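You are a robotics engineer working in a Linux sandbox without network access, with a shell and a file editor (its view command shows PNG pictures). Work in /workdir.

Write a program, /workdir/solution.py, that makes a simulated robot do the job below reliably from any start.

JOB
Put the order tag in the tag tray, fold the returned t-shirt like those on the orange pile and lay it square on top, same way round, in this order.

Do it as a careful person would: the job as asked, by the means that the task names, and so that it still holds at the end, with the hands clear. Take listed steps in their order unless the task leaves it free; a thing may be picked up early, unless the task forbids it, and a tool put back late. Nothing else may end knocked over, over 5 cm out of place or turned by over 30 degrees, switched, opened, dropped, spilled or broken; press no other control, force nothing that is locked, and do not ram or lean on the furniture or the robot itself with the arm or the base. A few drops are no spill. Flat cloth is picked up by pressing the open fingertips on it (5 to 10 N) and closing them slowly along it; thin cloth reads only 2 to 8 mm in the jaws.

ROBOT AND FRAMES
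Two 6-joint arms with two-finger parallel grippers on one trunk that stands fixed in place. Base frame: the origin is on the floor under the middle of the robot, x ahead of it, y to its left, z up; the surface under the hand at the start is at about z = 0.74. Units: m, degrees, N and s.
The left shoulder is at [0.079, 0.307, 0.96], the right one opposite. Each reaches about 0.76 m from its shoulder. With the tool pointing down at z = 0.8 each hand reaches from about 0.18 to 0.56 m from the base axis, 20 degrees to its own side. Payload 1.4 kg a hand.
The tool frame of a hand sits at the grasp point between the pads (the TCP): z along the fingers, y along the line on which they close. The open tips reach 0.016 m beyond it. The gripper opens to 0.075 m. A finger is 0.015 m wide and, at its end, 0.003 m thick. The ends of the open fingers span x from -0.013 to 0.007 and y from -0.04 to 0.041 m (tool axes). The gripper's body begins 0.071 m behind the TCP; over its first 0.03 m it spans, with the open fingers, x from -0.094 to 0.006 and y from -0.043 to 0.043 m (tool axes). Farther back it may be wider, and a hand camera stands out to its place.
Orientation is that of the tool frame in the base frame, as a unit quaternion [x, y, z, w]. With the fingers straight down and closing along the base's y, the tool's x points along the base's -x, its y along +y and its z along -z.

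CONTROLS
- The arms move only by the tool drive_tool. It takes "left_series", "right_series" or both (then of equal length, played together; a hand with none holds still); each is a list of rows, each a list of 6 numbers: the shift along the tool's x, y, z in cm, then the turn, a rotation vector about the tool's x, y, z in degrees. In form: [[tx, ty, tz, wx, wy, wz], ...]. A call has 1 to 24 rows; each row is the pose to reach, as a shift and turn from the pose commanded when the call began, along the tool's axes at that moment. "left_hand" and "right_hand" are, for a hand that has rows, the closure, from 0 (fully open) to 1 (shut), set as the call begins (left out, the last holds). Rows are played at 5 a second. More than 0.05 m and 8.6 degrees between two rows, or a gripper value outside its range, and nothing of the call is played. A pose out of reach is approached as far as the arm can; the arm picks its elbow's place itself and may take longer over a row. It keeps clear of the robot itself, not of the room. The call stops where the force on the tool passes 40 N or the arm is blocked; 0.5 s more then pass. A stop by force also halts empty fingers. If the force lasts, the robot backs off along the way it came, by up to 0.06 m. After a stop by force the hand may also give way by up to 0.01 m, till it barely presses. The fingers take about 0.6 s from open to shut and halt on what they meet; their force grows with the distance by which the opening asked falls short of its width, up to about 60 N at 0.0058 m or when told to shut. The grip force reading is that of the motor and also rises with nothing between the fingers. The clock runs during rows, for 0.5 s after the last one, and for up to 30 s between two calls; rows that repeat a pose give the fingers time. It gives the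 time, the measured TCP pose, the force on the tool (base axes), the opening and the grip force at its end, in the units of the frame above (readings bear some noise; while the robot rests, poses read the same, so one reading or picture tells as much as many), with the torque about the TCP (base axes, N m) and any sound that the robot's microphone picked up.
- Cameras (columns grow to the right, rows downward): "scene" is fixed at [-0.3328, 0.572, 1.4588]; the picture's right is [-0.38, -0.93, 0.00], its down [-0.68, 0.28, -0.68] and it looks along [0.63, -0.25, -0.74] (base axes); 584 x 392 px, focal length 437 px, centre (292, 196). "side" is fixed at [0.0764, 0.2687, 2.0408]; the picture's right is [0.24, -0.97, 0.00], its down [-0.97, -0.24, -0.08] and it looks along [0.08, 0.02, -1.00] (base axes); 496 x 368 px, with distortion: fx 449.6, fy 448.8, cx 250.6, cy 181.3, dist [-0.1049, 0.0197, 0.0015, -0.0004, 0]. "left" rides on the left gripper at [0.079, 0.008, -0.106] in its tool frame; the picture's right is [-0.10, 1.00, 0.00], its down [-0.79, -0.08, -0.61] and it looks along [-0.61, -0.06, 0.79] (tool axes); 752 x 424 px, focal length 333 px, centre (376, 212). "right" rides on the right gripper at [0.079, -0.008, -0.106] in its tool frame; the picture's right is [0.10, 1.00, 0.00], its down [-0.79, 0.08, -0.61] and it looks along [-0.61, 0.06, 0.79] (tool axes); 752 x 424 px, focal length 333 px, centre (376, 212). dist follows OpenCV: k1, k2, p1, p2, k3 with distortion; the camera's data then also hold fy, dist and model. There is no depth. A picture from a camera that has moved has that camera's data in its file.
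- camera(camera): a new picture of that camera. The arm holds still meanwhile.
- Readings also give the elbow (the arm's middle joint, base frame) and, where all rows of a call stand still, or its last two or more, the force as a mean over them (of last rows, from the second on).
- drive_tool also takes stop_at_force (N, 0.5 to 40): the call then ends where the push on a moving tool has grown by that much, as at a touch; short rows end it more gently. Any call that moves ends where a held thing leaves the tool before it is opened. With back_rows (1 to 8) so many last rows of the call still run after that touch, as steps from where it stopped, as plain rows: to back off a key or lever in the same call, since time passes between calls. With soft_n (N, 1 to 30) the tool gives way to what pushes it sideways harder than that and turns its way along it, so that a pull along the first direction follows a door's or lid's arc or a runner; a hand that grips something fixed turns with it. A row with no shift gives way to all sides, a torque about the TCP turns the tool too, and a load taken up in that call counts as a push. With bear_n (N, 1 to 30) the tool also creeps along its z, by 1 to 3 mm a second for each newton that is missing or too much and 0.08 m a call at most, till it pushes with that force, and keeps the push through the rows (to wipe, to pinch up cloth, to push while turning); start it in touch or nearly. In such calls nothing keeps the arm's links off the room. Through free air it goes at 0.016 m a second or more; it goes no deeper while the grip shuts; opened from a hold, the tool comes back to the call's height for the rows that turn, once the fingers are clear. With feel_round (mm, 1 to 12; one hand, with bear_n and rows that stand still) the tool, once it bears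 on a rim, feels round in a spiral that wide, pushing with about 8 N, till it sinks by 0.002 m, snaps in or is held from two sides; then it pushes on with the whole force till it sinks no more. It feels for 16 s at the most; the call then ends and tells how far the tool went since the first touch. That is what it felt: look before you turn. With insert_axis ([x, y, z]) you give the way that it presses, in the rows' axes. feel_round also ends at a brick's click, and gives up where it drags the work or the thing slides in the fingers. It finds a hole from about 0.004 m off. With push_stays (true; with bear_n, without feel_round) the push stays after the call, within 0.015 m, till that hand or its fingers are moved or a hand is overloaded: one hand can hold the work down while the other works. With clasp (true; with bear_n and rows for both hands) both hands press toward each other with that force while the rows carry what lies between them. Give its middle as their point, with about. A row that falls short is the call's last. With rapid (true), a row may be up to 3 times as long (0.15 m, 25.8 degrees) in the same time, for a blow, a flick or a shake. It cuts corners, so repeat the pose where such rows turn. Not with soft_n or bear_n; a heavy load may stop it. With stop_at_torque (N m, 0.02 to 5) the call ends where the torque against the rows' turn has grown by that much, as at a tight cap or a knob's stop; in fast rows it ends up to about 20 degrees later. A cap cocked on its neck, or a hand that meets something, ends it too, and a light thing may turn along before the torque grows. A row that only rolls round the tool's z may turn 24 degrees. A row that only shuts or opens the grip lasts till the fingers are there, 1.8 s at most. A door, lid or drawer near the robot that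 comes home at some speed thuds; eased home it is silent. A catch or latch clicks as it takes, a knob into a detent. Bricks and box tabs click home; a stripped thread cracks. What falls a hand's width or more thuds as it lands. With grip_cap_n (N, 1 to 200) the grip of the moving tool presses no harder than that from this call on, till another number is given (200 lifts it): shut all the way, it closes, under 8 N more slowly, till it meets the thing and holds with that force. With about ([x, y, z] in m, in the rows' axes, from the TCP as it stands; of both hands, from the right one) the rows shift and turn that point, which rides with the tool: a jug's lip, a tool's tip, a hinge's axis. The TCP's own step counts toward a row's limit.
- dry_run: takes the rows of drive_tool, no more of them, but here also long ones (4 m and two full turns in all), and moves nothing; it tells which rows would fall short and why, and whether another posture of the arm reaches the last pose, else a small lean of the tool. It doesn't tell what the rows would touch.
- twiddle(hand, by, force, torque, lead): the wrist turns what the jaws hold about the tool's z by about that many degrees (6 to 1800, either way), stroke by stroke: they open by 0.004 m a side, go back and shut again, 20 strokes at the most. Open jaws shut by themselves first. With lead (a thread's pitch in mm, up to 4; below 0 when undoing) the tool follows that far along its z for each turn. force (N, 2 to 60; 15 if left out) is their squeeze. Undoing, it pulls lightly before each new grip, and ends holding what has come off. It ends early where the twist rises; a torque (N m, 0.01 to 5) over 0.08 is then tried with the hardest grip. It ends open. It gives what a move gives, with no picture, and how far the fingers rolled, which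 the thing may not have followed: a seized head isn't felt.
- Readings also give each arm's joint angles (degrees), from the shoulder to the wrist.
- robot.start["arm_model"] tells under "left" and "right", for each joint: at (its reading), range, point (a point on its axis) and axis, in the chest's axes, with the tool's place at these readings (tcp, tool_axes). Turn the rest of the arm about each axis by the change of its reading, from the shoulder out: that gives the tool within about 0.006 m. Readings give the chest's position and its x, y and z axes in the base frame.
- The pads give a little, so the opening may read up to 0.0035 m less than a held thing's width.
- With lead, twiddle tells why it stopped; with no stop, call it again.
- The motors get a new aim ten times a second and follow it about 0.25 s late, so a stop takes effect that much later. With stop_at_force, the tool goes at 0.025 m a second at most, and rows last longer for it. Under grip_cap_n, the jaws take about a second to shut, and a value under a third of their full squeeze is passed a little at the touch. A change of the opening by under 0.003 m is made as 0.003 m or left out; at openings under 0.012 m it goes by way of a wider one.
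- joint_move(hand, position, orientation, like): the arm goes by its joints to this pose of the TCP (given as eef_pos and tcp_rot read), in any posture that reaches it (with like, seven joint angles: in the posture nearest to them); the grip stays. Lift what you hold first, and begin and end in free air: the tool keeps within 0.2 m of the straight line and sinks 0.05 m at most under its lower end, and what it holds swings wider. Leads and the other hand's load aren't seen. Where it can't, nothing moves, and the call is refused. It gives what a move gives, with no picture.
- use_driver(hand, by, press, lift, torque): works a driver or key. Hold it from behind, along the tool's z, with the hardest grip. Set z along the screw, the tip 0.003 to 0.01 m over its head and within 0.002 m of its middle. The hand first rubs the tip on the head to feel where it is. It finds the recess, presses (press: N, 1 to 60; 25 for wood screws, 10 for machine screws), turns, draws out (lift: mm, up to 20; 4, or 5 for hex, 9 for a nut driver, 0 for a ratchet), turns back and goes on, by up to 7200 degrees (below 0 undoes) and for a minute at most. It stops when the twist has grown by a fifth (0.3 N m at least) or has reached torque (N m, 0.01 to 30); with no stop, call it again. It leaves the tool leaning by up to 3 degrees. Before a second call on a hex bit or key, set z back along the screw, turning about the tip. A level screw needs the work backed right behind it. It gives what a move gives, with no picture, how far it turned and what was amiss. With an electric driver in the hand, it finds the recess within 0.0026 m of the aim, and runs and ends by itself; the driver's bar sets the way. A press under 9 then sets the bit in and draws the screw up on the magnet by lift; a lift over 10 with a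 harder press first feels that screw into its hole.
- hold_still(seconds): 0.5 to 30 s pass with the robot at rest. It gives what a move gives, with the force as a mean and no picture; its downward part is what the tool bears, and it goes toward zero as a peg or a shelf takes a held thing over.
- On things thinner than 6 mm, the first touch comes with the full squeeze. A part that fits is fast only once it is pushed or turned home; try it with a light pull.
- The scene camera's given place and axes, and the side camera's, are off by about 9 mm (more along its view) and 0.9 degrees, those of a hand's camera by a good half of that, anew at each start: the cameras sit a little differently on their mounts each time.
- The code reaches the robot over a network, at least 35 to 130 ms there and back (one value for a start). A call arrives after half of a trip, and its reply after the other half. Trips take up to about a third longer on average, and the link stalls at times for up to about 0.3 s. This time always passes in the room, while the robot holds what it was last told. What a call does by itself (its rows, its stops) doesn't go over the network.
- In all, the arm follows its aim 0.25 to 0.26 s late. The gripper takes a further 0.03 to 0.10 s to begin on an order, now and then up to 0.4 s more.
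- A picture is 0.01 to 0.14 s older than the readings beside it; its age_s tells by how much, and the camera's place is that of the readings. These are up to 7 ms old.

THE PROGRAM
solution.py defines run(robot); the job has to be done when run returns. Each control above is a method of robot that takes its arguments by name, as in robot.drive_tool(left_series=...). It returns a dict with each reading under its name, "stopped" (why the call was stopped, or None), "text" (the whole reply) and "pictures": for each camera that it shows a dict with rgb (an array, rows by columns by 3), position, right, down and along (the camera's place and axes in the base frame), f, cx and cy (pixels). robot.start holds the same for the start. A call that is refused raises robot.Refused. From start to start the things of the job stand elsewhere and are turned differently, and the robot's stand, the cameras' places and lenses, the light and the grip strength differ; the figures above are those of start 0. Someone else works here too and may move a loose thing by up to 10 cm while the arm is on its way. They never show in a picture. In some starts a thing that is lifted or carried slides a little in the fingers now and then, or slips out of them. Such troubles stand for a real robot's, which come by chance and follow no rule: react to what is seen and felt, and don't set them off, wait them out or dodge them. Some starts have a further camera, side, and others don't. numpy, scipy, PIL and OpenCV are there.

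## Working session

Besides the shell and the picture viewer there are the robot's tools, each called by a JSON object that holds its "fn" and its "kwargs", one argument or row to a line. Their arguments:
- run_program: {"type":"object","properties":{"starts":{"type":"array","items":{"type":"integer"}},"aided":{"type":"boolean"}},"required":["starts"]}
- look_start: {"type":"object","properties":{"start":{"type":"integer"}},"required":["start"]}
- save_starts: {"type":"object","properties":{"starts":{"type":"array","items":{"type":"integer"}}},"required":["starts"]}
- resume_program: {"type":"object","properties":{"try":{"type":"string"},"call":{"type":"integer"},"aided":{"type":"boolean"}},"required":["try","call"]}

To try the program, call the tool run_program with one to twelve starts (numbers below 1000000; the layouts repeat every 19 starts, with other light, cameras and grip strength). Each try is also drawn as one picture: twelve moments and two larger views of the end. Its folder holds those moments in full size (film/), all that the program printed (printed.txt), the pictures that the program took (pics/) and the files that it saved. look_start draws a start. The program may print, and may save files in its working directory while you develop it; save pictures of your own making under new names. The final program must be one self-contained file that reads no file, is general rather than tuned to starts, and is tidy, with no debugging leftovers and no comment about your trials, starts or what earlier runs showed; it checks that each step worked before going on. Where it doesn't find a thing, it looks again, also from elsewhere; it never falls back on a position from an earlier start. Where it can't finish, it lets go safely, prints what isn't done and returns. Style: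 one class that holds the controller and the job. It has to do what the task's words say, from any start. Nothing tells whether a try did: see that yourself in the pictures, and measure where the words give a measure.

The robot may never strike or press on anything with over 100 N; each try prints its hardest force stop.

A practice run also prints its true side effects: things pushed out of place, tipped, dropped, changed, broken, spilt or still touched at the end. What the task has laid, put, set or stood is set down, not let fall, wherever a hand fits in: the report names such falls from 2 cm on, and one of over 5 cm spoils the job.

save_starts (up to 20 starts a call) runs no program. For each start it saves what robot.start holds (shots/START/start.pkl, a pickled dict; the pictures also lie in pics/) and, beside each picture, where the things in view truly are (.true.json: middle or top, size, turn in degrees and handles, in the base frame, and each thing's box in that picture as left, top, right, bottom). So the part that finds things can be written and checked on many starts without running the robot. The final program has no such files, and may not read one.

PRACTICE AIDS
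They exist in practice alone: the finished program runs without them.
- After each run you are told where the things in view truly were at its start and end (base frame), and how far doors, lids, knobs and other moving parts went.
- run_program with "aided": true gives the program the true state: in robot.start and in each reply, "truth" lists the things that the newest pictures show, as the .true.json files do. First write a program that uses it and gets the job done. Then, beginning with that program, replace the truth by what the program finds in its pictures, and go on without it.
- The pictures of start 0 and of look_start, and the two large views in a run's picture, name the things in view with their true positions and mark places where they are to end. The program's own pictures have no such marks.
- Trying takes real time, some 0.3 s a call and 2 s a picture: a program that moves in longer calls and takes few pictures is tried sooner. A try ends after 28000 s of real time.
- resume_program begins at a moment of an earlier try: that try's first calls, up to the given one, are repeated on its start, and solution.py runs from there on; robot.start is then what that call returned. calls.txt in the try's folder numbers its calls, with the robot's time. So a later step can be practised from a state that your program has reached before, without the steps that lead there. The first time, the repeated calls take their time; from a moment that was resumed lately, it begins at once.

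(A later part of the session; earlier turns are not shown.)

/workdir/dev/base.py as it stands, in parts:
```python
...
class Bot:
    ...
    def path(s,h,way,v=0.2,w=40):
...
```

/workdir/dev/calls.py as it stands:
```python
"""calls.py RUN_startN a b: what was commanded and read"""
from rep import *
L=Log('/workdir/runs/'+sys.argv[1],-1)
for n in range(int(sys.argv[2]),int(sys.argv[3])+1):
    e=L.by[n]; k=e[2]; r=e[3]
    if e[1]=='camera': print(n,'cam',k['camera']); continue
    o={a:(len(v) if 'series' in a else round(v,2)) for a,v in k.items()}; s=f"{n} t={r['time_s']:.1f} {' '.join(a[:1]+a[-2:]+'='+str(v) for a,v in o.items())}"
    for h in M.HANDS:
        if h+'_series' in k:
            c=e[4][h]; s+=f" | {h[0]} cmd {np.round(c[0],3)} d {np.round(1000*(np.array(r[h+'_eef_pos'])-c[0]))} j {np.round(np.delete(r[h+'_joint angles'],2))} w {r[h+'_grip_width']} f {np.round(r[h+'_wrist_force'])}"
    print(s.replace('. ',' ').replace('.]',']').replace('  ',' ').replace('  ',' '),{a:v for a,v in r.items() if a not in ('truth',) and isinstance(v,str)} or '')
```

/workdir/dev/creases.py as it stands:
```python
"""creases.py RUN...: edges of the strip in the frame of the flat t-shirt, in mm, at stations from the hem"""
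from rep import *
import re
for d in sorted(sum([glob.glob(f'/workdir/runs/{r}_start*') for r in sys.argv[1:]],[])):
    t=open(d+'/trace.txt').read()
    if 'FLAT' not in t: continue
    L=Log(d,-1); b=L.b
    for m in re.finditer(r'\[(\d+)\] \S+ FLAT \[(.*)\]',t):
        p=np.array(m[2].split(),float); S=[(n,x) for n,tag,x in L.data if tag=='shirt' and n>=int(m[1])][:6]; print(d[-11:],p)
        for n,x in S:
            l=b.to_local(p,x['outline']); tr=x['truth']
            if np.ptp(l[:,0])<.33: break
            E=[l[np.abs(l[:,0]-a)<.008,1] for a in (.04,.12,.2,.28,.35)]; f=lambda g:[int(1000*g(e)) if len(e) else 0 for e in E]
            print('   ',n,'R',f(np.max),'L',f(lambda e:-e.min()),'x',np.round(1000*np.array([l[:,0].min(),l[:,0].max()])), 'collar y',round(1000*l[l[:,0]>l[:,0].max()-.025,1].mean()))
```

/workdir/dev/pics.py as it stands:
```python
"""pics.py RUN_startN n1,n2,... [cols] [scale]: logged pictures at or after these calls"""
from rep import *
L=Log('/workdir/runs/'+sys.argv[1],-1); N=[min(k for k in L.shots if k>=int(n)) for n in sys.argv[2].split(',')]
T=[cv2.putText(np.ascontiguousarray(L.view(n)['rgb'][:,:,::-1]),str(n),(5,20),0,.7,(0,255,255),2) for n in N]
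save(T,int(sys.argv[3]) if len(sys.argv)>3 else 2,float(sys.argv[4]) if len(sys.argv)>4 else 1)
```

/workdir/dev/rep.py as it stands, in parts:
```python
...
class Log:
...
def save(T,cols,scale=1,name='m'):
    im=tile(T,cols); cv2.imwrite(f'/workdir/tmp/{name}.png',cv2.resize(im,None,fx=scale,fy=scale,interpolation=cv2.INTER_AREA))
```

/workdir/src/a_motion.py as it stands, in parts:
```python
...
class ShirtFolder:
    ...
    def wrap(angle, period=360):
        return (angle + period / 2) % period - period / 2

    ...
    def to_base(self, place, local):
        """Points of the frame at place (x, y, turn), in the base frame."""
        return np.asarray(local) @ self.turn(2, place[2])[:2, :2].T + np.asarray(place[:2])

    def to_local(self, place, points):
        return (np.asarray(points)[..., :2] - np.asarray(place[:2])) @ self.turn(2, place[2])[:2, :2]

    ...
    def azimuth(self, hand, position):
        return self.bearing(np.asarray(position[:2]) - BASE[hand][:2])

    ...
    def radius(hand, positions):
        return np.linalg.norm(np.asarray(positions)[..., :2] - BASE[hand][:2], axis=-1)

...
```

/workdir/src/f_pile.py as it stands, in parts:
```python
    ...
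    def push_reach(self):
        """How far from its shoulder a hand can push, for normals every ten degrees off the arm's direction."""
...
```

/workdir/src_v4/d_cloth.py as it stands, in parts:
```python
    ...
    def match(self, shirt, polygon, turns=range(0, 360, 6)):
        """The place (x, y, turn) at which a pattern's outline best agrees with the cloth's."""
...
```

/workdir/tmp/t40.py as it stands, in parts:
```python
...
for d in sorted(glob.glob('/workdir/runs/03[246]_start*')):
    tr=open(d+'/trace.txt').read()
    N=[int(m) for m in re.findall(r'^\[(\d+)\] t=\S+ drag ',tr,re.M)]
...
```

View /workdir/tmp/m.png

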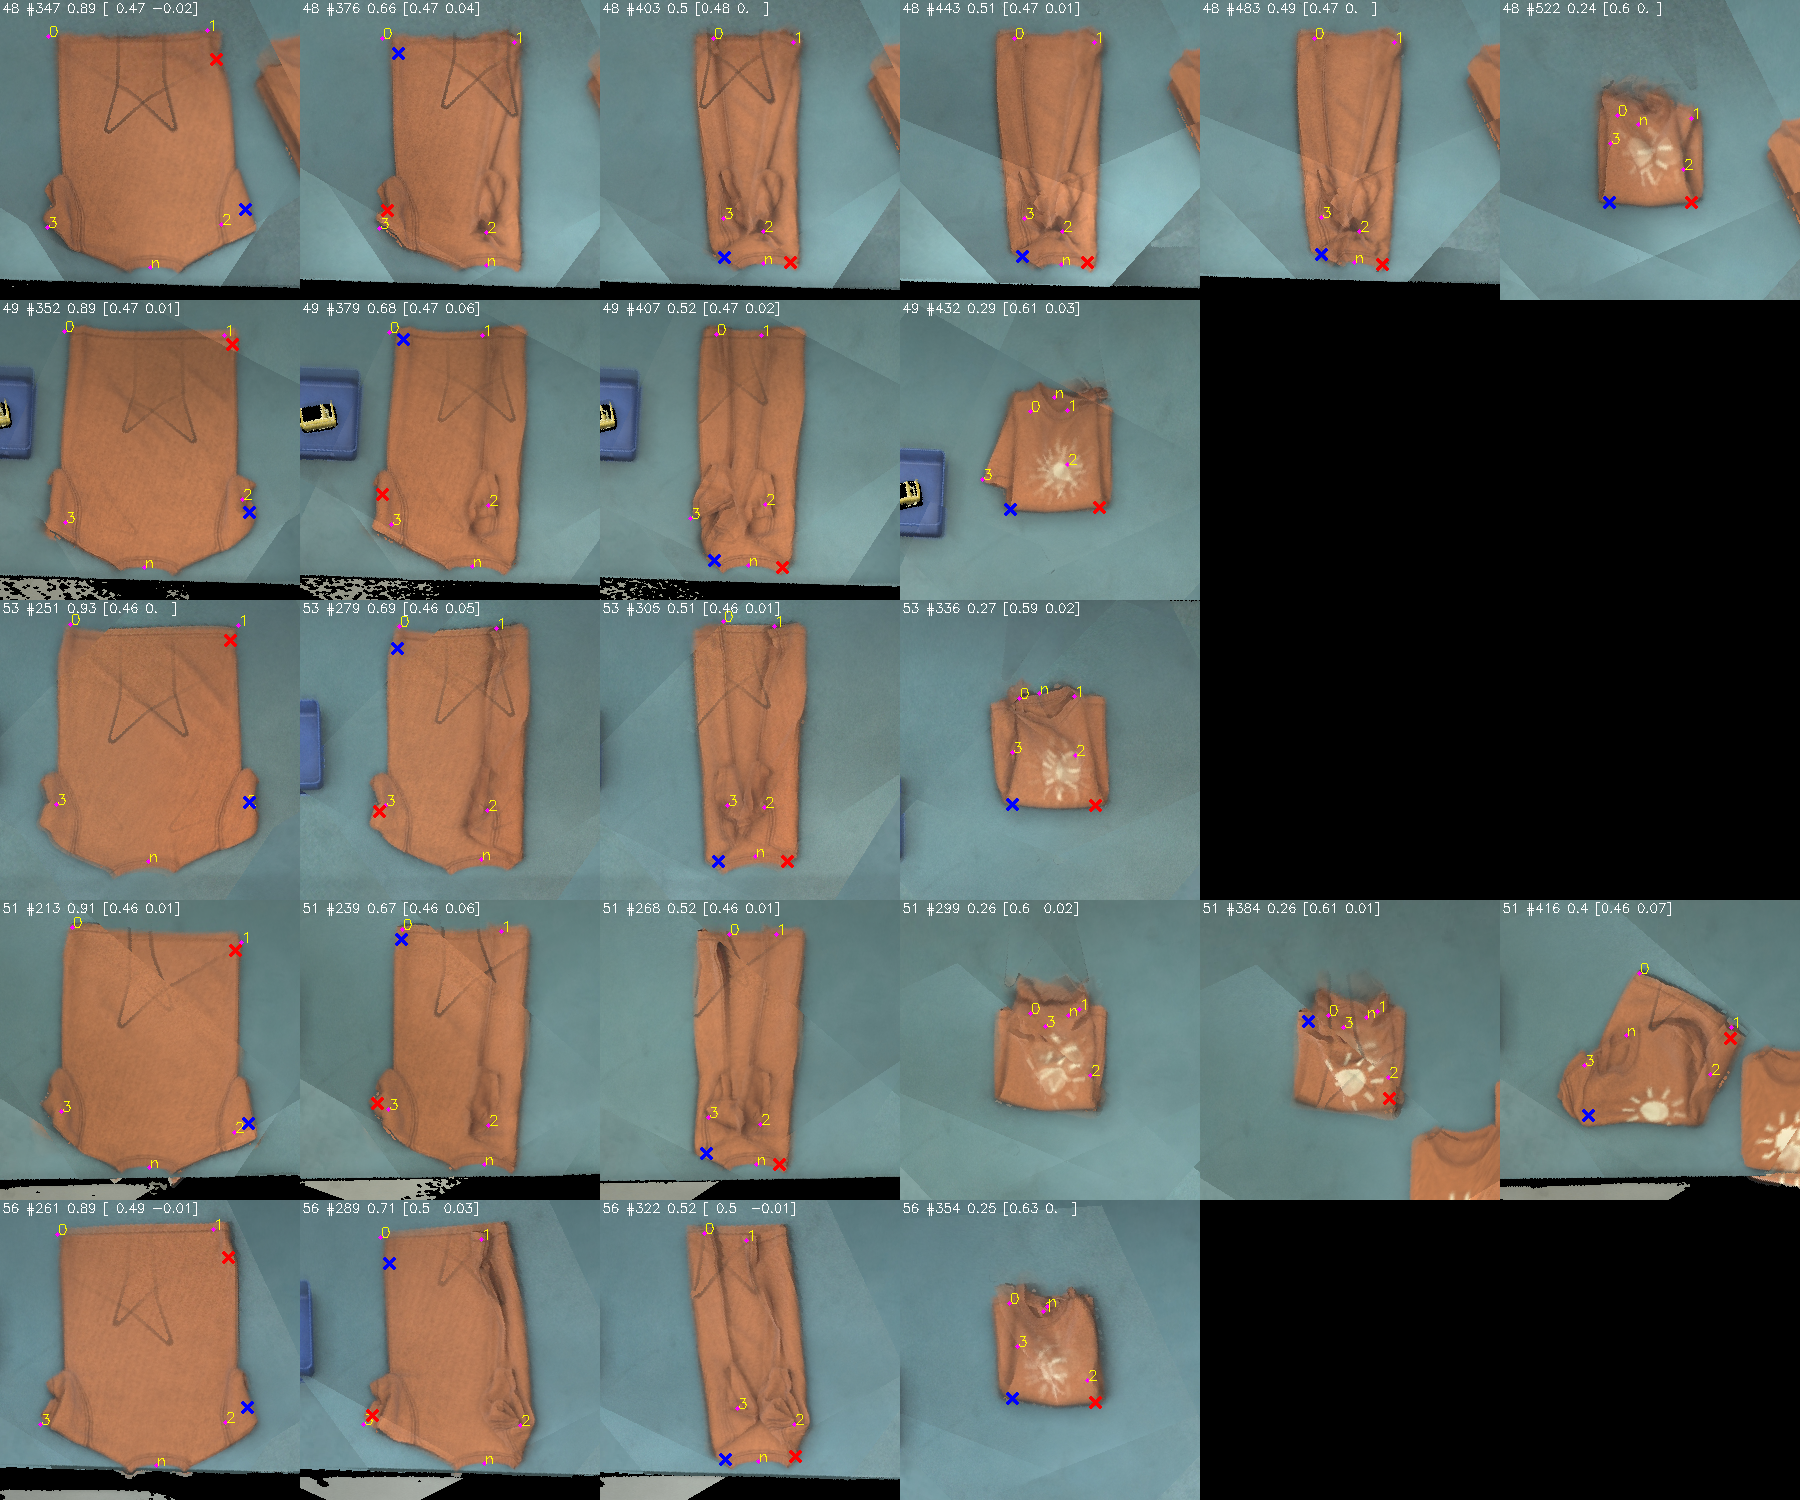

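```bash
cd /workdir/dev; export OMP_NUM_THREADS=1; grep "pinch" ../runs/036_start{48,49,51,53,56}/trace.txt | sed 's/..\/runs\/036_start//; s/\/trace.txt//; s/t=[0-9/]* //' | awk -F'[][]' '{n=$2+0; s=substr($1,1,2); if((s==48&&n>347)||(s==49&&n>352)||(s==51&&n>213&&n<300)||(s==53&&n>251)||(s==56&&n>261&&n<360)) print}'; python calls.py 036_start51 269 288 | cut -c1-260; python pics.py 036_start51 271,272,289,291,294,296 3 0.85
```

```text
48:[358] pinch left [ 0.36  -0.181] shift [  2. -10.] miss [1. 1. 4.] tilt 36 w 0.003
48:[358] pinch right [ 0.627 -0.139] shift [-19.  -6.] miss [10.  4. -9.] tilt 36 w 0.003
48:[385] pinch left [0.638 0.137] shift [-2.  3.] miss [-1. -0. -1.] tilt 36 w 0.002
48:[385] pinch right [0.358 0.148] shift [-1. 12.] miss [ 1.  1. -1.] tilt 36 w 0.004
48:[428] pinch left [0.28  0.059] shift [-1. -2.] miss [-0.  6.  4.] tilt 36 w 0.002
48:[428] pinch right [ 0.272 -0.078] shift [ 1. -9.] miss [ 9. -9. 27.] tilt 36 w 0.059
48:[468] pinch left [0.28  0.065] shift [-2.  1.] miss [ 8.  9. 28.] tilt 36 w 0.06
48:[468] pinch right [ 0.272 -0.07 ] shift [  2. -10.] miss [ 7.  1. -1.] tilt 36 w 0.002
48:[505] pinch left [0.275 0.063] shift [-0.  7.] miss [9. 4. 1.] tilt 36 w 0.002
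48:[505] pinch right [ 0.263 -0.063] shift [  7. -10.] miss [11.  1.  0.] tilt 36 w 0.002
48:[610] pinch left [0.505 0.079] shift [2. 3.] miss [3. 3. 0.] tilt 12 w 0.006
48:[610] pinch right [ 0.506 -0.078] shift [ 7. -0.] miss [15. -7. -6.] tilt 28 w 0.005
49:[361] pinch left [ 0.348 -0.158] shift [  5. -13.] miss [-0.  2.  6.] tilt 36 w 0.003
49:[361] pinch right [ 0.648 -0.139] shift [-3.  1.] miss [6. 3. 2.] tilt 36 w 0.002
49:[388] pinch left [0.658 0.146] shift [-3.  5.] miss [ 0. -2.  2.] tilt 36 w 0.003
49:[388] pinch right [0.385 0.173] shift [-5. 12.] miss [ 0. -4.  4.] tilt 36 w 0.002
49:[415] pinch left [0.27  0.094] shift [ 2. -2.] miss [3. 5. 4.] tilt 28 w 0.002
49:[415] pinch right [ 0.26 -0.04] shift [-2. -4.] miss [4. 0. 4.] tilt 20 w 0.002
49:[533] pinch left [0.5   0.109] shift [-1.  3.] miss [ 4. -0.  2.] tilt 12 w 0.004
49:[533] pinch right [ 0.502 -0.059] shift [-0. -7.] miss [ 4. -0.  2.] tilt 20 w 0.005
51:[221] pinch left [ 0.325 -0.161] shift [  7. -19.] miss [1. 2. 6.] tilt 36 w 0.004
51:[221] pinch right [ 0.631 -0.147] shift [-3.  0.] miss [-5.  1.  2.] tilt 36 w 0.002
51:[249] pinch left [0.652 0.151] shift [-3.  6.] miss [ 5. -5.  0.] tilt 36 w 0.002
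51:[249] pinch right [0.364 0.18 ] shift [-1.  5.] miss [ 2. -4.  5.] tilt 36 w 0.002
51:[282] pinch left [0.275 0.1  ] shift [1. 0.] miss [4. 3. 3.] tilt 36 w 0.004
51:[282] pinch right [ 0.26  -0.045] shift [ 1. -2.] miss [ 7. -4.  4.] tilt 28 w 0.003
53:[261] pinch left [ 0.362 -0.17 ] shift [ -0. -17.] miss [3. 3. 9.] tilt 36 w 0.004
53:[261] pinch right [ 0.65  -0.146] shift [-7. -3.] miss [ 5.  3. -1.] tilt 36 w 0.002
53:[287] pinch left [0.639 0.151] shift [ 7. -1.] miss [-2. -1.  8.] tilt 36 w 0.002
53:[287] pinch right [0.348 0.174] shift [4. 8.] miss [-0. -3.  8.] tilt 36 w 0.004
53:[319] pinch left [0.259 0.076] shift [ 1. -6.] miss [6. 2. 7.] tilt 20 w 0.002
53:[319] pinch right [ 0.265 -0.061] shift [ 7. -2.] miss [ 8. -4.  5.] tilt 36 w 0.001
53:[472] pinch left [0.49  0.091] shift [-0.  7.] miss [7. 3. 5.] tilt 20 w 0.004
53:[472] pinch right [ 0.489 -0.068] shift [2. 2.] miss [5. 0. 5.] tilt 20 w 0.005
56:[271] pinch left [ 0.388 -0.176] shift [  3. -17.] miss [ 1. -0.  1.] tilt 36 w 0.002
56:[271] pinch right [ 0.652 -0.154] shift [-2. -1.] miss [ 6.  3. -4.] tilt 36 w 0.003
56:[305] pinch left [0.648 0.147] shift [3. 4.] miss [-2. -7. -5.] tilt 36 w 0.001
56:[305] pinch right [0.376 0.164] shift [0. 9.] miss [ 2. -1.  1.] tilt 36 w 0.002
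56:[337] pinch left [0.305 0.047] shift [ 0. -0.] miss [7. 1. 1.] tilt 36 w 0.002
56:[337] pinch right [ 0.313 -0.091] shift [-3. -0.] miss [4. 0. 1.] tilt 20 w 0.002
269 t=388.8 rid=1 res=13 rnd=0.53 | r cmd [ 0.262 -0.05 0.805] d [2 0 2] j [ 44 18 126 25 64 -68] w 0.0351 f [-0 -0 2] 
270 t=392.2 rid=1 les=13 lnd=0.53 | l cmd [0.272 0.093 0.806] d [-3 1 1] j [ 38 4 151 -6 70 -32] w 0.0351 f [-2 -0 0] 
271 cam left
272 cam right
273 t=393.6 les=2 res=2 | l cmd [0.271 0.103 0.77 ] d [-1 2 0] j [ 36 13 154 -18 69 -34] w 0.0351 f [-0 -0 2] | r cmd [ 0.266 -0.059 0.769] d [ 1 -1 2] j [ 42 24 129 18 63 -70] w 0.0351 f [ 0 -0 1] 
274 t=394.4 les=1 res=1 | l cmd [0.272 0.101 0.761] d [-1 1 0] j [ 36 16 154 -21 69 -34] w 0.0348 f [-3 3 8] | r cmd [ 0.265 -0.059 0.757] d [ 2 -1 3] j [ 42 26 130 15 63 -70] w 0.0351 f [ 0 -1 3] 
275 t=395.6 b_n=6 les=3 res=3 | l cmd [0.272 0.101 0.761] d [-1 1 0] j [ 36 16 154 -21 69 -34] w 0.0348 f [-1 2 7] | r cmd [ 0.265 -0.059 0.757] d [ 1 -0 2] j [ 43 26 130 15 63 -70] w 0.0348 f [-0 -4 9] 
276 t=397.0 b_n=6 g_n=60 les=1 lnd=1.0 res=1 rnd=1.0 | l cmd [0.273 0.099 0.758] d [1 2 3] j [ 36 16 154 -22 69 -34] w 0.0 f [-2 3 10] | r cmd [ 0.265 -0.057 0.754] d [6 2 4] j [ 43 26 130 14 64 -70] w 0.0027 f [-0 -3 9] 
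277 t=398.0 les=2 | l cmd [0.271 0.103 0.781] d [-2 3 2] j [ 35 9 154 -14 69 -34] w 0.0 f [ 1 -2 -2] 
278 t=399.2 les=1 lnd=0.43 | l cmd [0.271 0.103 0.781] d [-2 3 1] j [ 35 9 154 -14 68 -34] w 0.0426 f [ 1 -0 0] 
279 t=400.0 les=1 | l cmd [0.276 0.101 0.77 ] d [-4 6 0] j [ 35 12 154 -17 68 -35] w 0.0426 f [-1 -0 1] 
280 t=400.9 les=1 | l cmd [0.28 0.095 0.761] d [-3 5 1] j [ 35 16 152 -20 68 -35] w 0.0426 f [0 1 1] 
281 t=402.1 b_n=7 les=3 | l cmd [0.28 0.095 0.761] d [-3 4 -1] j [ 35 17 152 -20 68 -35] w 0.0426 f [-3 4 8] 
282 t=407.7 b_n=7 g_n=60 les=1 lnd=1.0 | l cmd [0.281 0.093 0.758] d [-3 2 1] j [ 36 18 152 -21 68 -34] w 0.0042 f [-5 7 17] 
283 t=412.1 les=19 res=19 | l cmd [0.672 0.083 0.791] d [-4 4 3] j [ 12 68 55 16 48 -71] w 0.0039 f [ 2 -1 1] | r cmd [ 0.657 -0.067 0.783] d [1 0 5] j [ 12 72 51 25 40 -112] w 0.0024 f [2 1 0] 
284 t=413.3 les=1 lnd=0.73 res=1 rnd=0.73 | l cmd [0.672 0.083 0.791] d [-3 4 2] j [ 12 68 55 16 48 -71] w 0.0198 f [ 1 -0 1] | r cmd [ 0.657 -0.067 0.783] d [5 1 6] j [ 12 72 51 25 40 -113] w 0.0204 f [ 1 -0 0] 
285 t=414.4 les=2 res=2 | l cmd [0.701 0.082 0.791] d [-1 4 2] j [ 12 72 53 5 48 -71] w 0.0198 f [-2 1 0] | r cmd [ 0.686 -0.068 0.782] d [3 1 5] j [ 12 76 48 15 40 -112] w 0.0204 f [-4 -0 2] 
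286 t=415.6 les=2 res=2 | l cmd [0.7 0.082 0.861] d [-2 6 -4] j [ 12 65 52 13 48 -71] w 0.0198 f [ 0 -1 -1] | r cmd [ 0.686 -0.068 0.852] d [ 3 2 -3] j [ 12 69 48 23 40 -112] w 0.0204 f [-2 -1 -0] 
287 t=416.6 les=1 lnd=1.0 res=1 rnd=1.0 | l cmd [0.699 0.083 0.86 ] d [-2 5 -3] j [ 12 65 52 13 48 -71] w 0.0 f [-0 -0 -1] | r cmd [ 0.686 -0.068 0.851] d [4 1 0] j [ 12 69 47 23 40 -112] w 0.0 f [-2 -1 -1] 
288 t=419.3 rid=1 les=10 lnd=1.0 | l cmd [0.251 0.132 1.041] d [0 3 0] j [41 -0 90 82 90 -1] w 0.0 f [ 0 -0 0] 
```

View /workdir/tmp/m.png

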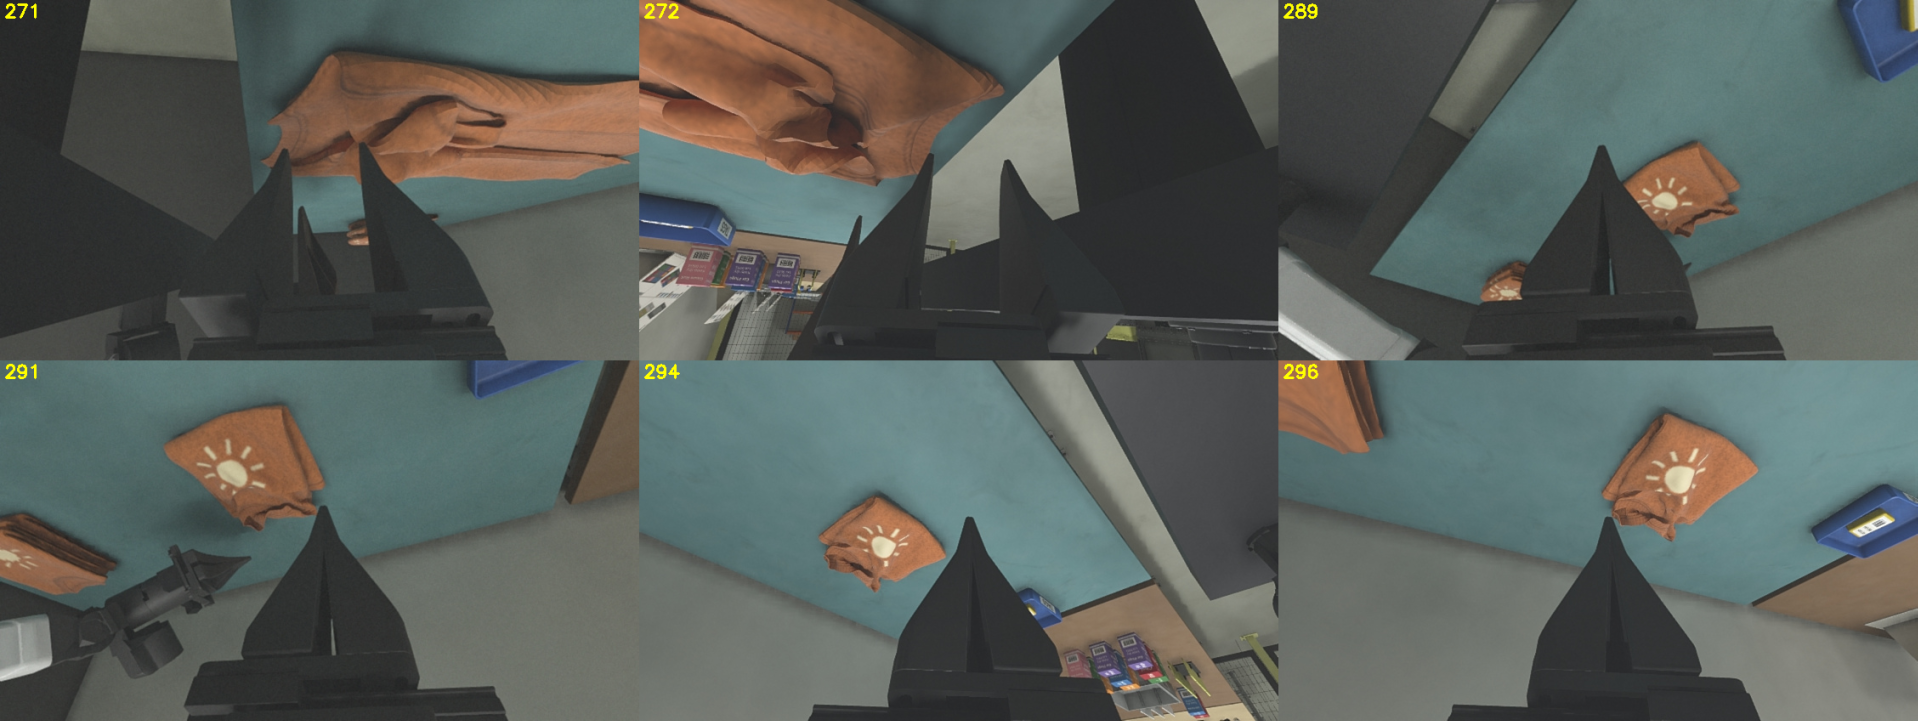

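```bash
cd /workdir/dev; export OMP_NUM_THREADS=1; python creases.py 036 034
```

```text
034_start21 [  0.677  -0.002 180.816]
    377 R [152, 158, 160, 209, 198] L [157, 158, 159, 195, 196] x [ -6. 435.] collar y -1
    405 R [72, 73, 72, 71, 73] L [155, 153, 154, 193, 191] x [-13. 429.] collar y -1
    431 R [67, 66, 65, 64, 65] L [97, 101, 102, 98, 99] x [-15. 424.] collar y -9
034_start22 [  0.727  -0.002 179.457]
    281 R [135, 149, 154, 185, 183] L [149, 153, 157, 194, 193] x [ -7. 432.] collar y -4
    306 R [75, 91, 94, 98, 101] L [149, 153, 157, 194, 193] x [ -7. 427.] collar y 2
    338 R [75, 91, 97, 95, 98] L [89, 85, 87, 84, 83] x [ -3. 420.] collar y -2
034_start24 [  0.685  -0.022 177.426]
    380 R [132, 148, 154, 193, 153] L [155, 154, 158, 207, 179] x [ -6. 427.] collar y 7
    406 R [77, 91, 99, 103, 101] L [155, 157, 160, 204, 176] x [-12. 419.] collar y 9
    439 R [77, 88, 94, 92, 88] L [75, 76, 75, 72, 71] x [-10. 415.] collar y 4
034_start27 [  0.681   0.029 168.458]
    246 R [136, 151, 157, 192, 171] L [157, 153, 153, 159, 176] x [ -1. 431.] collar y -8
    273 R [72, 88, 92, 90, 87] L [164, 159, 154, 159, 175] x [-12. 425.] collar y -6
    298 R [72, 87, 92, 88, 86] L [101, 107, 122, 155, 163] x [-12. 419.] collar y -5
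    320 R [71, 88, 91, 89, 86] L [101, 108, 110, 103, 99] x [-12. 421.] collar y -4
034_start28 [  0.704  -0.004 180.921]
    238 R [152, 159, 157, 176, 190] L [159, 158, 159, 178, 184] x [ -6. 425.] collar y 2
    264 R [85, 89, 90, 91, 90] L [157, 156, 157, 178, 179] x [-11. 425.] collar y 1
    289 R [82, 84, 82, 81, 80] L [97, 95, 89, 83, 82] x [-12. 425.] collar y 7
034_start29 [  0.679  -0.003 180.382]
    314 R [154, 158, 158, 195, 204] L [155, 158, 159, 177, 200] x [ -7. 442.] collar y 14
    342 R [74, 81, 88, 90, 87] L [150, 153, 154, 174, 197] x [-11. 434.] collar y 9
    368 R [74, 81, 90, 90, 87] L [150, 153, 154, 174, 197] x [-11. 434.] collar y 7
    401 R [39, 106, 143, 145, 119] L [-21, 51, 156, 167, 160] x [ 42. 443.] collar y -120
    435 R [0, 123, 150, 147, 207] L [0, 106, 114, 109, 102] x [117. 453.] collar y 2
    466 R [134, 148, 155, 177, 192] L [140, 133, 136, 177, 175] x [-14. 419.] collar y 9
034_start30 [  0.678  -0.008 178.59 ]
    408 R [153, 157, 159, 176, 190] L [149, 155, 160, 191, 182] x [-10. 434.] collar y 2
    432 R [63, 90, 94, 96, 98] L [149, 154, 155, 188, 177] x [-21. 424.] collar y 3
034_start31 [  0.68   -0.004 181.575]
    201 R [132, 145, 148, 175, 181] L [145, 157, 157, 191, 188] x [ -9. 437.] collar y 17
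    228 R [80, 87, 85, 86, 89] L [145, 157, 157, 191, 183] x [-14. 427.] collar y 12
    254 R [80, 85, 78, 80, 81] L [95, 97, 99, 94, 98] x [-17. 422.] collar y 5
034_start37 [  0.708  -0.003 180.285]
    320 R [144, 148, 156, 183, 195] L [155, 156, 154, 209, 142] x [-13. 418.] collar y 14
    347 R [84, 93, 101, 100, 100] L [155, 156, 154, 209, 142] x [-13. 413.] collar y 17
    379 R [84, 93, 96, 98, 95] L [160, 161, 159, 211, 152] x [-15. 408.] collar y 8
    420 R [81, 88, 86, 85, 77] L [93, 86, 86, 79, 74] x [-37. 401.] collar y 0
036_start39 [  0.694  -0.137 200.974]
    395 R [148, 154, 160, 191, 179] L [154, 158, 157, 200, 176] x [ -3. 414.] collar y 2
    419 R [99, 97, 108, 175, 142] L [153, 158, 156, 198, 173] x [-18. 409.] collar y 0
    443 R [101, 99, 97, 91, 80] L [153, 157, 156, 198, 174] x [-17. 412.] collar y -5
    469 R [101, 99, 97, 89, 78] L [81, 96, 94, 89, 103] x [-17. 411.] collar y 6
    481 R [96, 95, 96, 87, 74] L [81, 99, 98, 95, 110] x [-13. 407.] collar y 1
    493 R [96, 92, 96, 88, 74] L [81, 99, 98, 95, 109] x [-13. 407.] collar y 2
036_start41 [  0.701  -0.003 179.197]
    328 R [160, 163, 164, 211, 191] L [159, 158, 157, 189, 185] x [ -9. 431.] collar y 4
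    355 R [75, 83, 82, 83, 81] L [157, 158, 157, 189, 180] x [-10. 430.] collar y 8
    391 R [62, 68, 67, 68, 67] L [95, 91, 85, 81, 83] x [-15. 427.] collar y -5
    413 R [65, 71, 67, 68, 67] L [95, 91, 85, 81, 83] x [-15. 424.] collar y -4
036_start46 [  0.636   0.048 173.548]
    217 R [154, 157, 159, 214, 230] L [138, 149, 157, 205, 194] x [-24. 422.] collar y -3
    244 R [89, 86, 83, 79, 76] L [138, 149, 157, 202, 192] x [-24. 421.] collar y -16
    269 R [85, 80, 78, 75, 72] L [147, 154, 160, 204, 184] x [-33. 414.] collar y -16
    294 R [84, 75, 74, 70, 70] L [120, 141, 197, 204, 164] x [-32. 410.] collar y -17
    317 R [85, 76, 75, 70, 69] L [130, 117, 108, 101, 104] x [-41. 410.] collar y -12
    343 R [80, 70, 68, 67, 63] L [124, 120, 111, 101, 101] x [-49. 403.] collar y -16
036_start48 [  0.681  -0.006 181.923]
    347 R [137, 154, 157, 174, 189] L [157, 157, 157, 187, 182] x [ -6. 431.] collar y 1
    376 R [82, 80, 75, 72, 70] L [155, 155, 155, 187, 177] x [-10. 428.] collar y 2
    403 R [82, 75, 70, 66, 67] L [110, 110, 105, 100, 97] x [-10. 426.] collar y 2
    443 R [85, 75, 70, 67, 62] L [110, 112, 108, 102, 102] x [ -7. 423.] collar y -9
    483 R [87, 77, 72, 64, 57] L [105, 110, 107, 102, 102] x [  1. 435.] collar y -8
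036_start49 [  0.678   0.011 179.388]
    352 R [156, 157, 158, 191, 189] L [146, 152, 159, 183, 190] x [-11. 437.] collar y 1
    379 R [91, 92, 85, 81, 79] L [146, 152, 159, 183, 185] x [-15. 435.] collar y -1
    407 R [89, 89, 80, 76, 77] L [98, 100, 99, 105, 95] x [-14. 433.] collar y -4
036_start51 [  0.674   0.003 178.348]
    213 R [161, 159, 161, 183, 198] L [161, 161, 161, 181, 174] x [ -5. 433.] collar y 1
    239 R [91, 86, 86, 83, 80] L [155, 153, 151, 181, 169] x [-11. 437.] collar y 7
    268 R [89, 84, 83, 78, 73] L [106, 103, 101, 96, 99] x [-12. 430.] collar y -2
036_start53 [  0.675   0.005 180.07 ]
    251 R [159, 159, 164, 197, 199] L [162, 162, 160, 192, 195] x [-10. 437.] collar y -6
    279 R [92, 94, 87, 84, 84] L [160, 162, 160, 190, 192] x [-12. 435.] collar y -6
    305 R [82, 92, 82, 79, 74] L [112, 107, 102, 95, 92] x [ -5. 430.] collar y -6
036_start56 [  0.709  -0.004 182.095]
    261 R [152, 158, 156, 171, 188] L [158, 158, 159, 191, 194] x [ -2. 439.] collar y 14
    289 R [76, 88, 96, 100, 106] L [158, 156, 156, 189, 191] x [ -7. 428.] collar y 12
    322 R [74, 84, 89, 96, 96] L [108, 103, 101, 89, 84] x [-12. 420.] collar y 2
```

```bash
cd /workdir && cat > tmp/t41.py <<'E'
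"""pushes: predicted against seen"""
import sys; sys.path.insert(0,'/workdir/dev')
from rep import *
import re
b=Log('/workdir/runs/036_start48',-1).b; MV=b.push_moves; out=[]
for d in sorted(glob.glob('/workdir/runs/036_start4[89]')+glob.glob('/workdir/runs/036_start53')+glob.glob('/workdir/runs/036_start45')):
    last=None
    for l in open(d+'/trace.txt'):
        m=re.match(r'\[(\d+)\] \S+ pile guess \[(.*?)\] seen \[(.*?)\] \[(.*?)\]',l)
        if ' drag ' in l or 'INSPECT' in l or 'SHORT' in l: last=None
        if not m: continue
        n=int(m[1]); g,s,t=[np.array(x.split(),float) for x in m.groups()[1:]]
        if last is not None and not (d.endswith('45') and n>150):
            pd=np.r_[b.to_local(last[0],g),g[2]-last[0][2]]; e=np.abs((MV[:,5:]-pd)*[1,1,.002]).sum(1)
            if e.min()<0.003:
                mv=MV[e.argmin()]; act=np.r_[b.to_local(last[1],t),b.wrap(t[2]-last[1][2])]; side=round(mv[2]/90)%4*90; F=lambda v:b.to_local((0,0,side),v)
                c=b.to_base(last[0],mv[:2]); off=b.wrap(last[0][2]+side-b.azimuth('right',c))
                out.append([side,*F(mv[:2]),*F(mv[3:5]),*F(mv[5:7]),mv[7],*F(act[:2]),act[2],off,b.radius('right',c)])
                print(d[-2:],n,'side',side,'off',round(off),'r',round(out[-1][-1],2),'at',round(1000*F(mv[:2])[1]),'stroke',np.round(1000*F(mv[3:5])),'pred',np.round(np.r_[1000*F(mv[5:7]),mv[7]]),'act',np.round(np.r_[1000*F(act[:2]),act[2]]))
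        last=s,t
np.save('/workdir/tmp/pushes.npy',out); print(b.push_reach[:19],len(MV))
E
cd dev; OMP_NUM_THREADS=1 python ../tmp/t41.py
```

```text
45 110 side 0 off -141 r 0.76 at -19 stroke [ 77. -21.] pred [69.  8. 15.] act [-81.  -6.  10.]
45 119 side 180 off 74 r 0.64 at -43 stroke [77. 21.] pred [75. 27.  3.] act [-59. -14.  10.]
45 128 side 180 off 78 r 0.64 at -19 stroke [77. 21.] pred [78. 13. -4.] act [-75.  -8.   1.]
48 565 side 90 off 99 r 0.35 at -23 stroke [80.  0.] pred [75. 15.  9.] act [87.  1.  6.]
48 574 side 90 off 91 r 0.31 at 23 stroke [43. 12.] pred [ 38.  -4. -10.] act [ 41. -11. -12.]
48 583 side 90 off 72 r 0.35 at -23 stroke [43. 12.] pred [44. 11. -0.] act [49.  1. -4.]
48 592 side 90 off 60 r 0.36 at -23 stroke [20.  0.] pred [19.  3.  2.] act [24.  0.  0.]
48 637 side 270 off -145 r 0.48 at -23 stroke [80.  0.] pred [75. 15.  9.] act [54. 11. 10.]
48 646 side 270 off -130 r 0.42 at -23 stroke [77. 21.] pred [78. 19. -1.] act [73. 17. -1.]
48 655 side 270 off -124 r 0.37 at -52 stroke [77. 21.] pred [67. 31. 11.] act [63. 31. 10.]
48 664 side 270 off -101 r 0.35 at -52 stroke [43. 12.] pred [37. 16.  7.] act [38. 16.  5.]
48 675 side 270 off -88 r 0.35 at -52 stroke [45.  0.] pred [36. 14.  9.] act [31. 12.  9.]
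48 684 side 270 off -77 r 0.45 at 52 stroke [ 43. -12.] pred [ 37. -16.  -7.] act [ 37. -12.  -8.]
48 693 side 270 off -79 r 0.43 at 23 stroke [ 43. -12.] pred [ 44. -11.   0.] act [43. -6. -3.]
48 702 side 0 off 37 r 0.37 at -19 stroke [19. -5.] pred [18.  1.  3.] act [11.  1.  2.]
49 498 side 90 off 68 r 0.28 at 0 stroke [80.  0.] pred [80.  0.  0.] act [87. -9. -5.]
49 507 side 90 off 50 r 0.34 at -23 stroke [80.  0.] pred [75. 15.  9.] act [79.  7.  7.]
49 516 side 270 off -145 r 0.54 at 23 stroke [19. -5.] pred [19. -5.  0.] act [17.  0.  0.]
49 561 side 270 off -148 r 0.5 at -23 stroke [77. 21.] pred [78. 19. -1.] act [73. 23. 11.]
49 570 side 270 off -131 r 0.46 at 0 stroke [77. 21.] pred [ 76.   4. -10.] act [75.  8. -6.]
49 579 side 270 off -130 r 0.41 at -23 stroke [77. 21.] pred [78. 19. -1.] act [71. 19.  8.]
49 589 side 270 off -112 r 0.37 at -23 stroke [77. 21.] pred [78. 19. -1.] act [71. 19.  3.]
49 598 side 270 off -96 r 0.36 at -23 stroke [77. 21.] pred [78. 19. -1.] act [76. 17.  5.]
49 607 side 270 off -80 r 0.44 at 52 stroke [80.  0.] pred [ 60. -27. -18.] act [ 65. -17. -23.]
49 616 side 270 off -94 r 0.38 at -52 stroke [77. 21.] pred [67. 31. 11.] act [62. 29. 16.]
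49 625 side 270 off -70 r 0.48 at 52 stroke [43. 12.] pred [ 30.  -8. -13.] act [ 37.  -3. -16.]
49 634 side 270 off -81 r 0.52 at 52 stroke [80.  0.] pred [ 60. -27. -18.] act [ 62.  -8. -27.]
49 643 side 270 off -101 r 0.5 at -23 stroke [77. 21.] pred [78. 19. -1.] act [77. 11.  7.]
53 419 side 270 off -155 r 0.5 at 0 stroke [77. 21.] pred [ 76.   4. -10.] act [63.  5.  0.]
53 428 side 270 off -154 r 0.43 at -23 stroke [19. -5.] pred [18.  1.  4.] act [14.  2.  4.]
53 437 side 90 off 53 r 0.29 at 0 stroke [ 77. -21.] pred [76. -4. 10.] act [ 83. -13.  -4.]
53 446 side 270 off -157 r 0.5 at -23 stroke [ 43. -12.] pred [38.  4. 10.] act [29.  3. 10.]
53 455 side 90 off 57 r 0.36 at -23 stroke [20.  0.] pred [19.  3.  2.] act [19.  0.  1.]
53 501 side 270 off -147 r 0.47 at -23 stroke [77. 21.] pred [78. 19. -1.] act [76. 23.  9.]
53 510 side 270 off -128 r 0.43 at 0 stroke [80.  0.] pred [80.  0.  0.] act [79.  4. -1.]
53 519 side 270 off -120 r 0.39 at 0 stroke [77. 21.] pred [ 76.   4. -10.] act [ 75.   7. -10.]
53 529 side 270 off -120 r 0.36 at -23 stroke [77. 21.] pred [78. 19. -1.] act [69. 20. 10.]
53 538 side 270 off -97 r 0.38 at 23 stroke [80.  0.] pred [ 75. -15.  -9.] act [85. -1. -6.]
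53 547 side 270 off -90 r 0.36 at 0 stroke [80.  0.] pred [80.  0.  0.] act [80.  9.  7.]
53 556 side 270 off -72 r 0.39 at 23 stroke [77. 21.] pred [ 66.  -8. -19.] act [ 74.  -2. -16.]
53 565 side 270 off -79 r 0.48 at 52 stroke [80.  0.] pred [ 60. -27. -18.] act [ 63. -12. -21.]
53 574 side 90 off 111 r 0.52 at -23 stroke [ 43. -12.] pred [38.  4. 10.] act [46.  4.  9.]
53 583 side 270 off -88 r 0.5 at 52 stroke [80.  0.] pred [ 60. -27. -18.] act [ 65.  -4. -22.]
53 592 side 270 off -101 r 0.54 at 52 stroke [ 43. -12.] pred [ 37. -16.  -7.] act [ 38.  -1. -12.]
53 601 side 270 off -108 r 0.52 at 23 stroke [ 77. -21.] pred [ 78. -19.   1.] act [78.  0. -3.]
53 610 side 90 off 100 r 0.48 at 0 stroke [43. 12.] pred [43.  3. -5.] act [46. -3. -6.]
53 619 side 270 off -116 r 0.46 at -52 stroke [ 43. -12.] pred [30.  8. 13.] act [26.  1. 14.]
53 628 side 0 off -5 r 0.36 at 66 stroke [19.  5.] pred [13. -5. -5.] act [ 3. -1. -1.]
53 637 side 90 off 105 r 0.47 at 23 stroke [19. -5.] pred [19. -5.  0.] act [22. -3. -7.]
53 646 side 270 off -110 r 0.42 at -80 stroke [20.  0.] pred [11.  5.  6.] act [9. 2. 5.]
53 655 side 270 off -101 r 0.47 at -23 stroke [19. -5.] pred [18.  1.  4.] act [17.  2.  5.]
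53 664 side 270 off -93 r 0.56 at 80 stroke [19.  5.] pred [10. -4. -6.] act [ 15.   1. -10.]
53 673 side 270 off -101 r 0.52 at 23 stroke [ 43. -12.] pred [ 44. -11.   0.] act [43.  1. -5.]
53 682 side 270 off -102 r 0.52 at 23 stroke [19. -5.] pred [19. -5.  0.] act [21.  1. -4.]
53 691 side 90 off 99 r 0.47 at 23 stroke [45. -0.] pred [43. -8. -5.] act [ 43.  -7. -15.]
53 700 side 270 off -127 r 0.48 at -80 stroke [ 43. -12.] pred [21.  9. 14.] act [20.  0. 16.]
53 709 side 270 off -106 r 0.49 at -23 stroke [19. -5.] pred [18.  1.  4.] act [15.  1.  5.]
53 728 side 90 off 106 r 0.43 at 80 stroke [19. -5.] pred [11. -5. -6.] act [11. -3. -8.]
53 737 side 270 off -107 r 0.54 at 23 stroke [19. -5.] pred [19. -5.  0.] act [19.  1. -3.]
53 746 side 270 off -109 r 0.49 at -23 stroke [19. -5.] pred [18.  1.  4.] act [16.  1.  6.]
53 773 side 90 off 99 r 0.48 at 23 stroke [43. 12.] pred [ 38.  -4. -10.] act [ 59. -14. -19.]
53 782 side 270 off -132 r 0.51 at -80 stroke [77. 21.] pred [50. 29. 21.] act [45. 11. 25.]
53 800 side 270 off -97 r 0.56 at 52 stroke [19. -5.] pred [16. -6. -3.] act [10. -0. -4.]
53 809 side 270 off -104 r 0.44 at -80 stroke [19. -5.] pred [10.  4.  6.] act [ 7. -1.  3.]
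53 818 side 90 off 105 r 0.47 at 52 stroke [19.  5.] pred [14. -4. -5.] act [ 9. -2. -2.]
53 827 side 270 off -100 r 0.56 at 52 stroke [19. -5.] pred [16. -6. -3.] act [17. -5. -6.]
53 854 side 270 off -104 r 0.51 at 0 stroke [19. -5.] pred [19. -2.  2.] act [ 25. -11.   7.]
53 872 side 270 off -107 r 0.5 at -23 stroke [19. -5.] pred [18.  1.  4.] act [13. -4.  5.]
53 881 side 90 off 103 r 0.43 at 80 stroke [19. -5.] pred [11. -5. -6.] act [ 29. -11. -20.]
53 890 side 270 off -127 r 0.49 at -80 stroke [ 43. -12.] pred [21.  9. 14.] act [19.  0. 14.]
53 899 side 270 off -108 r 0.5 at -23 stroke [19. -5.] pred [18.  1.  4.] act [15. -5.  7.]
53 908 side 90 off 103 r 0.49 at 23 stroke [20.  0.] pred [19. -3. -2.] act [11. -3. -1.]
53 926 side 90 off 101 r 0.48 at 23 stroke [ 43. -12.] pred [ 44. -11.   0.] act [ 73. -24. -10.]
53 935 side 270 off -118 r 0.54 at -23 stroke [ 77. -21.] pred [66.  8. 19.] act [ 65. -10.  26.]
[0.7   0.7   0.7   0.7   0.7   0.7   0.7   0.7   0.685 0.655 0.625 0.595 0.55  0.505 0.475 0.46  0.445 0.43  0.43 ] 240
```

```bash
cd /workdir; cat tmp/t25.py tmp/t5.py tmp/t31.py; cat dev/fake.py | head -60; tail -1 runs/036_start*/trace.txt | grep end
```

```text
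import sys; sys.path.insert(0,'/workdir/tmp')
from t8 import *
def canvas(res=0.003):
    im=np.full((int(1.3/res),int(1.6/res),3),255,'u1'); px=lambda p:np.round(np.stack([(0.65-np.asarray(p)[...,1])/res,(1.1-np.asarray(p)[...,0])/res],-1)).astype(np.int32)
    def box(B,col,t=1): cv2.polylines(im,[px(b.to_base(B,np.array([(1,1),(1,-1),(-1,-1),(-1,1)])*np.array(B[3:5])/2))],True,col,t)
    return im,px,box
def draw(n,extra=None):
    im,px,box=canvas(); box(b.table,(120,120,0),2); box(b.box_of('tray'),(255,0,0),2); box((*b.places['pile'],.229,.189),(0,120,255),2); box(M.MOUNTING_PLATE,(0,0,0))
    cv2.line(im,px(b.places['pile'][:2]),px(b.to_base(b.places['pile'],(.11,0))),(0,120,255),2)
    for h in M.HANDS:
        for r,c in((.635,(0,0,0)),(.49,(190,190,190))): cv2.circle(im,px(M.BASE[h][:2]),int(r/.003),c,1)
    for x in np.arange(0,1.1,.2): cv2.putText(im,'%.1f'%x,px((x,.65)),0,.4,(0,0,0))
    for y in np.arange(-.8,.7,.2): cv2.putText(im,'%.1f'%y,px((-.19,y)),0,.4,(0,0,0))
    cv2.putText(im,str(n),(30,20),0,.7,(0,0,255),2); return im,px,box
if __name__=='__main__':
    T=[]
    for n in map(int,sys.argv[1:]):
        l=setup(n); im,px,box=draw(n); t=l['tr']
        cv2.circle(im,px(t['returned t-shirt']['centre'][:2]),int(.1/.003),(0,120,255),1); cv2.circle(im,px(t['order tag']['centre'][:2]),6,(0,200,200),-1)
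        sc,end=b.plan_final_lay([]); cv2.polylines(im,[px(b.to_base(np.r_[end[:2],end[2]+180],M.SHIRT))],True,(0,180,0),1); print(n,sc,end,b.table); T.append(im)
    save(T,3)
import sys,time; sys.path.insert(0,'/workdir/dev')
from rep import *
LY=pickle.load(open('/workdir/tmp/layouts.pkl','rb'))
PILE={0:(0.654,0.029,21),1:(0.177,-0.623,-12),2:(0.542,-0.374,22),3:(0.542,-0.622,-25),4:(0.552,-0.478,-18),5:(0.497,-0.552,-16),6:(0.092,-0.699,-58),7:(0.661,0.065,77),8:(0.457,-0.297,-30),9:(0.526,-0.443,24),10:(0.549,-0.314,27),11:(0.512,-0.617,-28),12:(0.559,-0.476,-29),13:(0.595,-0.529,0),14:(0.431,-0.463,24),15:(0.409,-0.625,-25),16:(0.461,-0.491,21),17:(0.509,-0.346,-21),18:(0.58,-0.548,26)}
b=Log('/workdir/runs/022_start14',-1).b
def setup(n):
    l=LY[n]; lo,hi=np.array(l['lo']),np.array(l['hi']); yaw=l['yaw']
    hi[0]=lo[0]+0.69; lo[1]=hi[1]-1.305
    b.table=np.r_[b.to_base((0,0,yaw),(lo+hi)/2),yaw,hi-lo]; t=l['tr']['tag tray']
    b.places={'tray':np.r_[t['centre'][:2],t['yaw']],'pile':np.array(PILE[n],float)}
    b.fixtures=[*M.ROBOT_PARTS,b.wall()]
    return l
import sys; sys.path.insert(0,'/workdir/tmp')
from t8 import *
for n in range(19):
    l=setup(n); t=l['tr']['returned t-shirt']; r=b.plan_final_lay([]); q=b.plan_final_lay(['pile'])
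    print(n,'%.4f'%r[0],r[1],'%.4f'%q[0],q[1],'tray',b.places['tray'],'->',b.parking_place('tray',r[1] if r[0]>q[0]+.02 else q[1]), 'heap',t['centre'][:2],t.get('size'), b.parking_place('pile',r[1]) if r[0]>q[0]+.02 else '')
"""kinematic stand-in for the robot, to check that the code runs"""
import sys,pickle,numpy as np,importlib.util,os,cv2
from scipy.spatial.transform import Rotation as Rot
def module():
    spec=importlib.util.spec_from_file_location('sol','/workdir/solution.py'); m=importlib.util.module_from_spec(spec); spec.loader.exec_module(m); return m
class Fake:
    class Refused(Exception): pass
    def __init__(s,start): s.start=start; s.r=dict(start); s.t=0
    def drive_tool(s,**k):
        for h in('left','right'):
            if h+'_series' in k:
                rows=np.array(k[h+'_series']); assert 1<=len(rows)<=24
                f=3 if k.get('rapid') else 1; A=np.vstack([np.zeros(6),rows])
                assert np.linalg.norm(np.diff(A[:,:3],axis=0),axis=1).max()<=5*f
                R=Rot.from_rotvec(A[:,3:],degrees=True); assert np.degrees((R[:-1].inv()*R[1:]).magnitude()).max()<=8.6*f
                R0=Rot.from_quat(s.r[h+'_tcp_rot']); s.r[h+'_eef_pos']=np.array(s.r[h+'_eef_pos'])+R0.apply(rows[-1,:3]/100); s.r[h+'_tcp_rot']=(R0*R[-1]).as_quat(); n=len(rows)
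        s.r['time_s']+=n/5+.5; s.r['stopped']=None; return dict(s.r)
    def camera(s,camera): return dict(s.r,pictures={camera:s.start['pictures'][camera]})
if __name__=='__main__':
    m=module(); os.chdir('/workdir/tmp')
    for n in sys.argv[1:]:
        m.run(Fake(pickle.load(open(f'/workdir/shots/{n}/start.pkl','rb')))); print(open('trace.txt').read())tail: option used in invalid context -- 1
```

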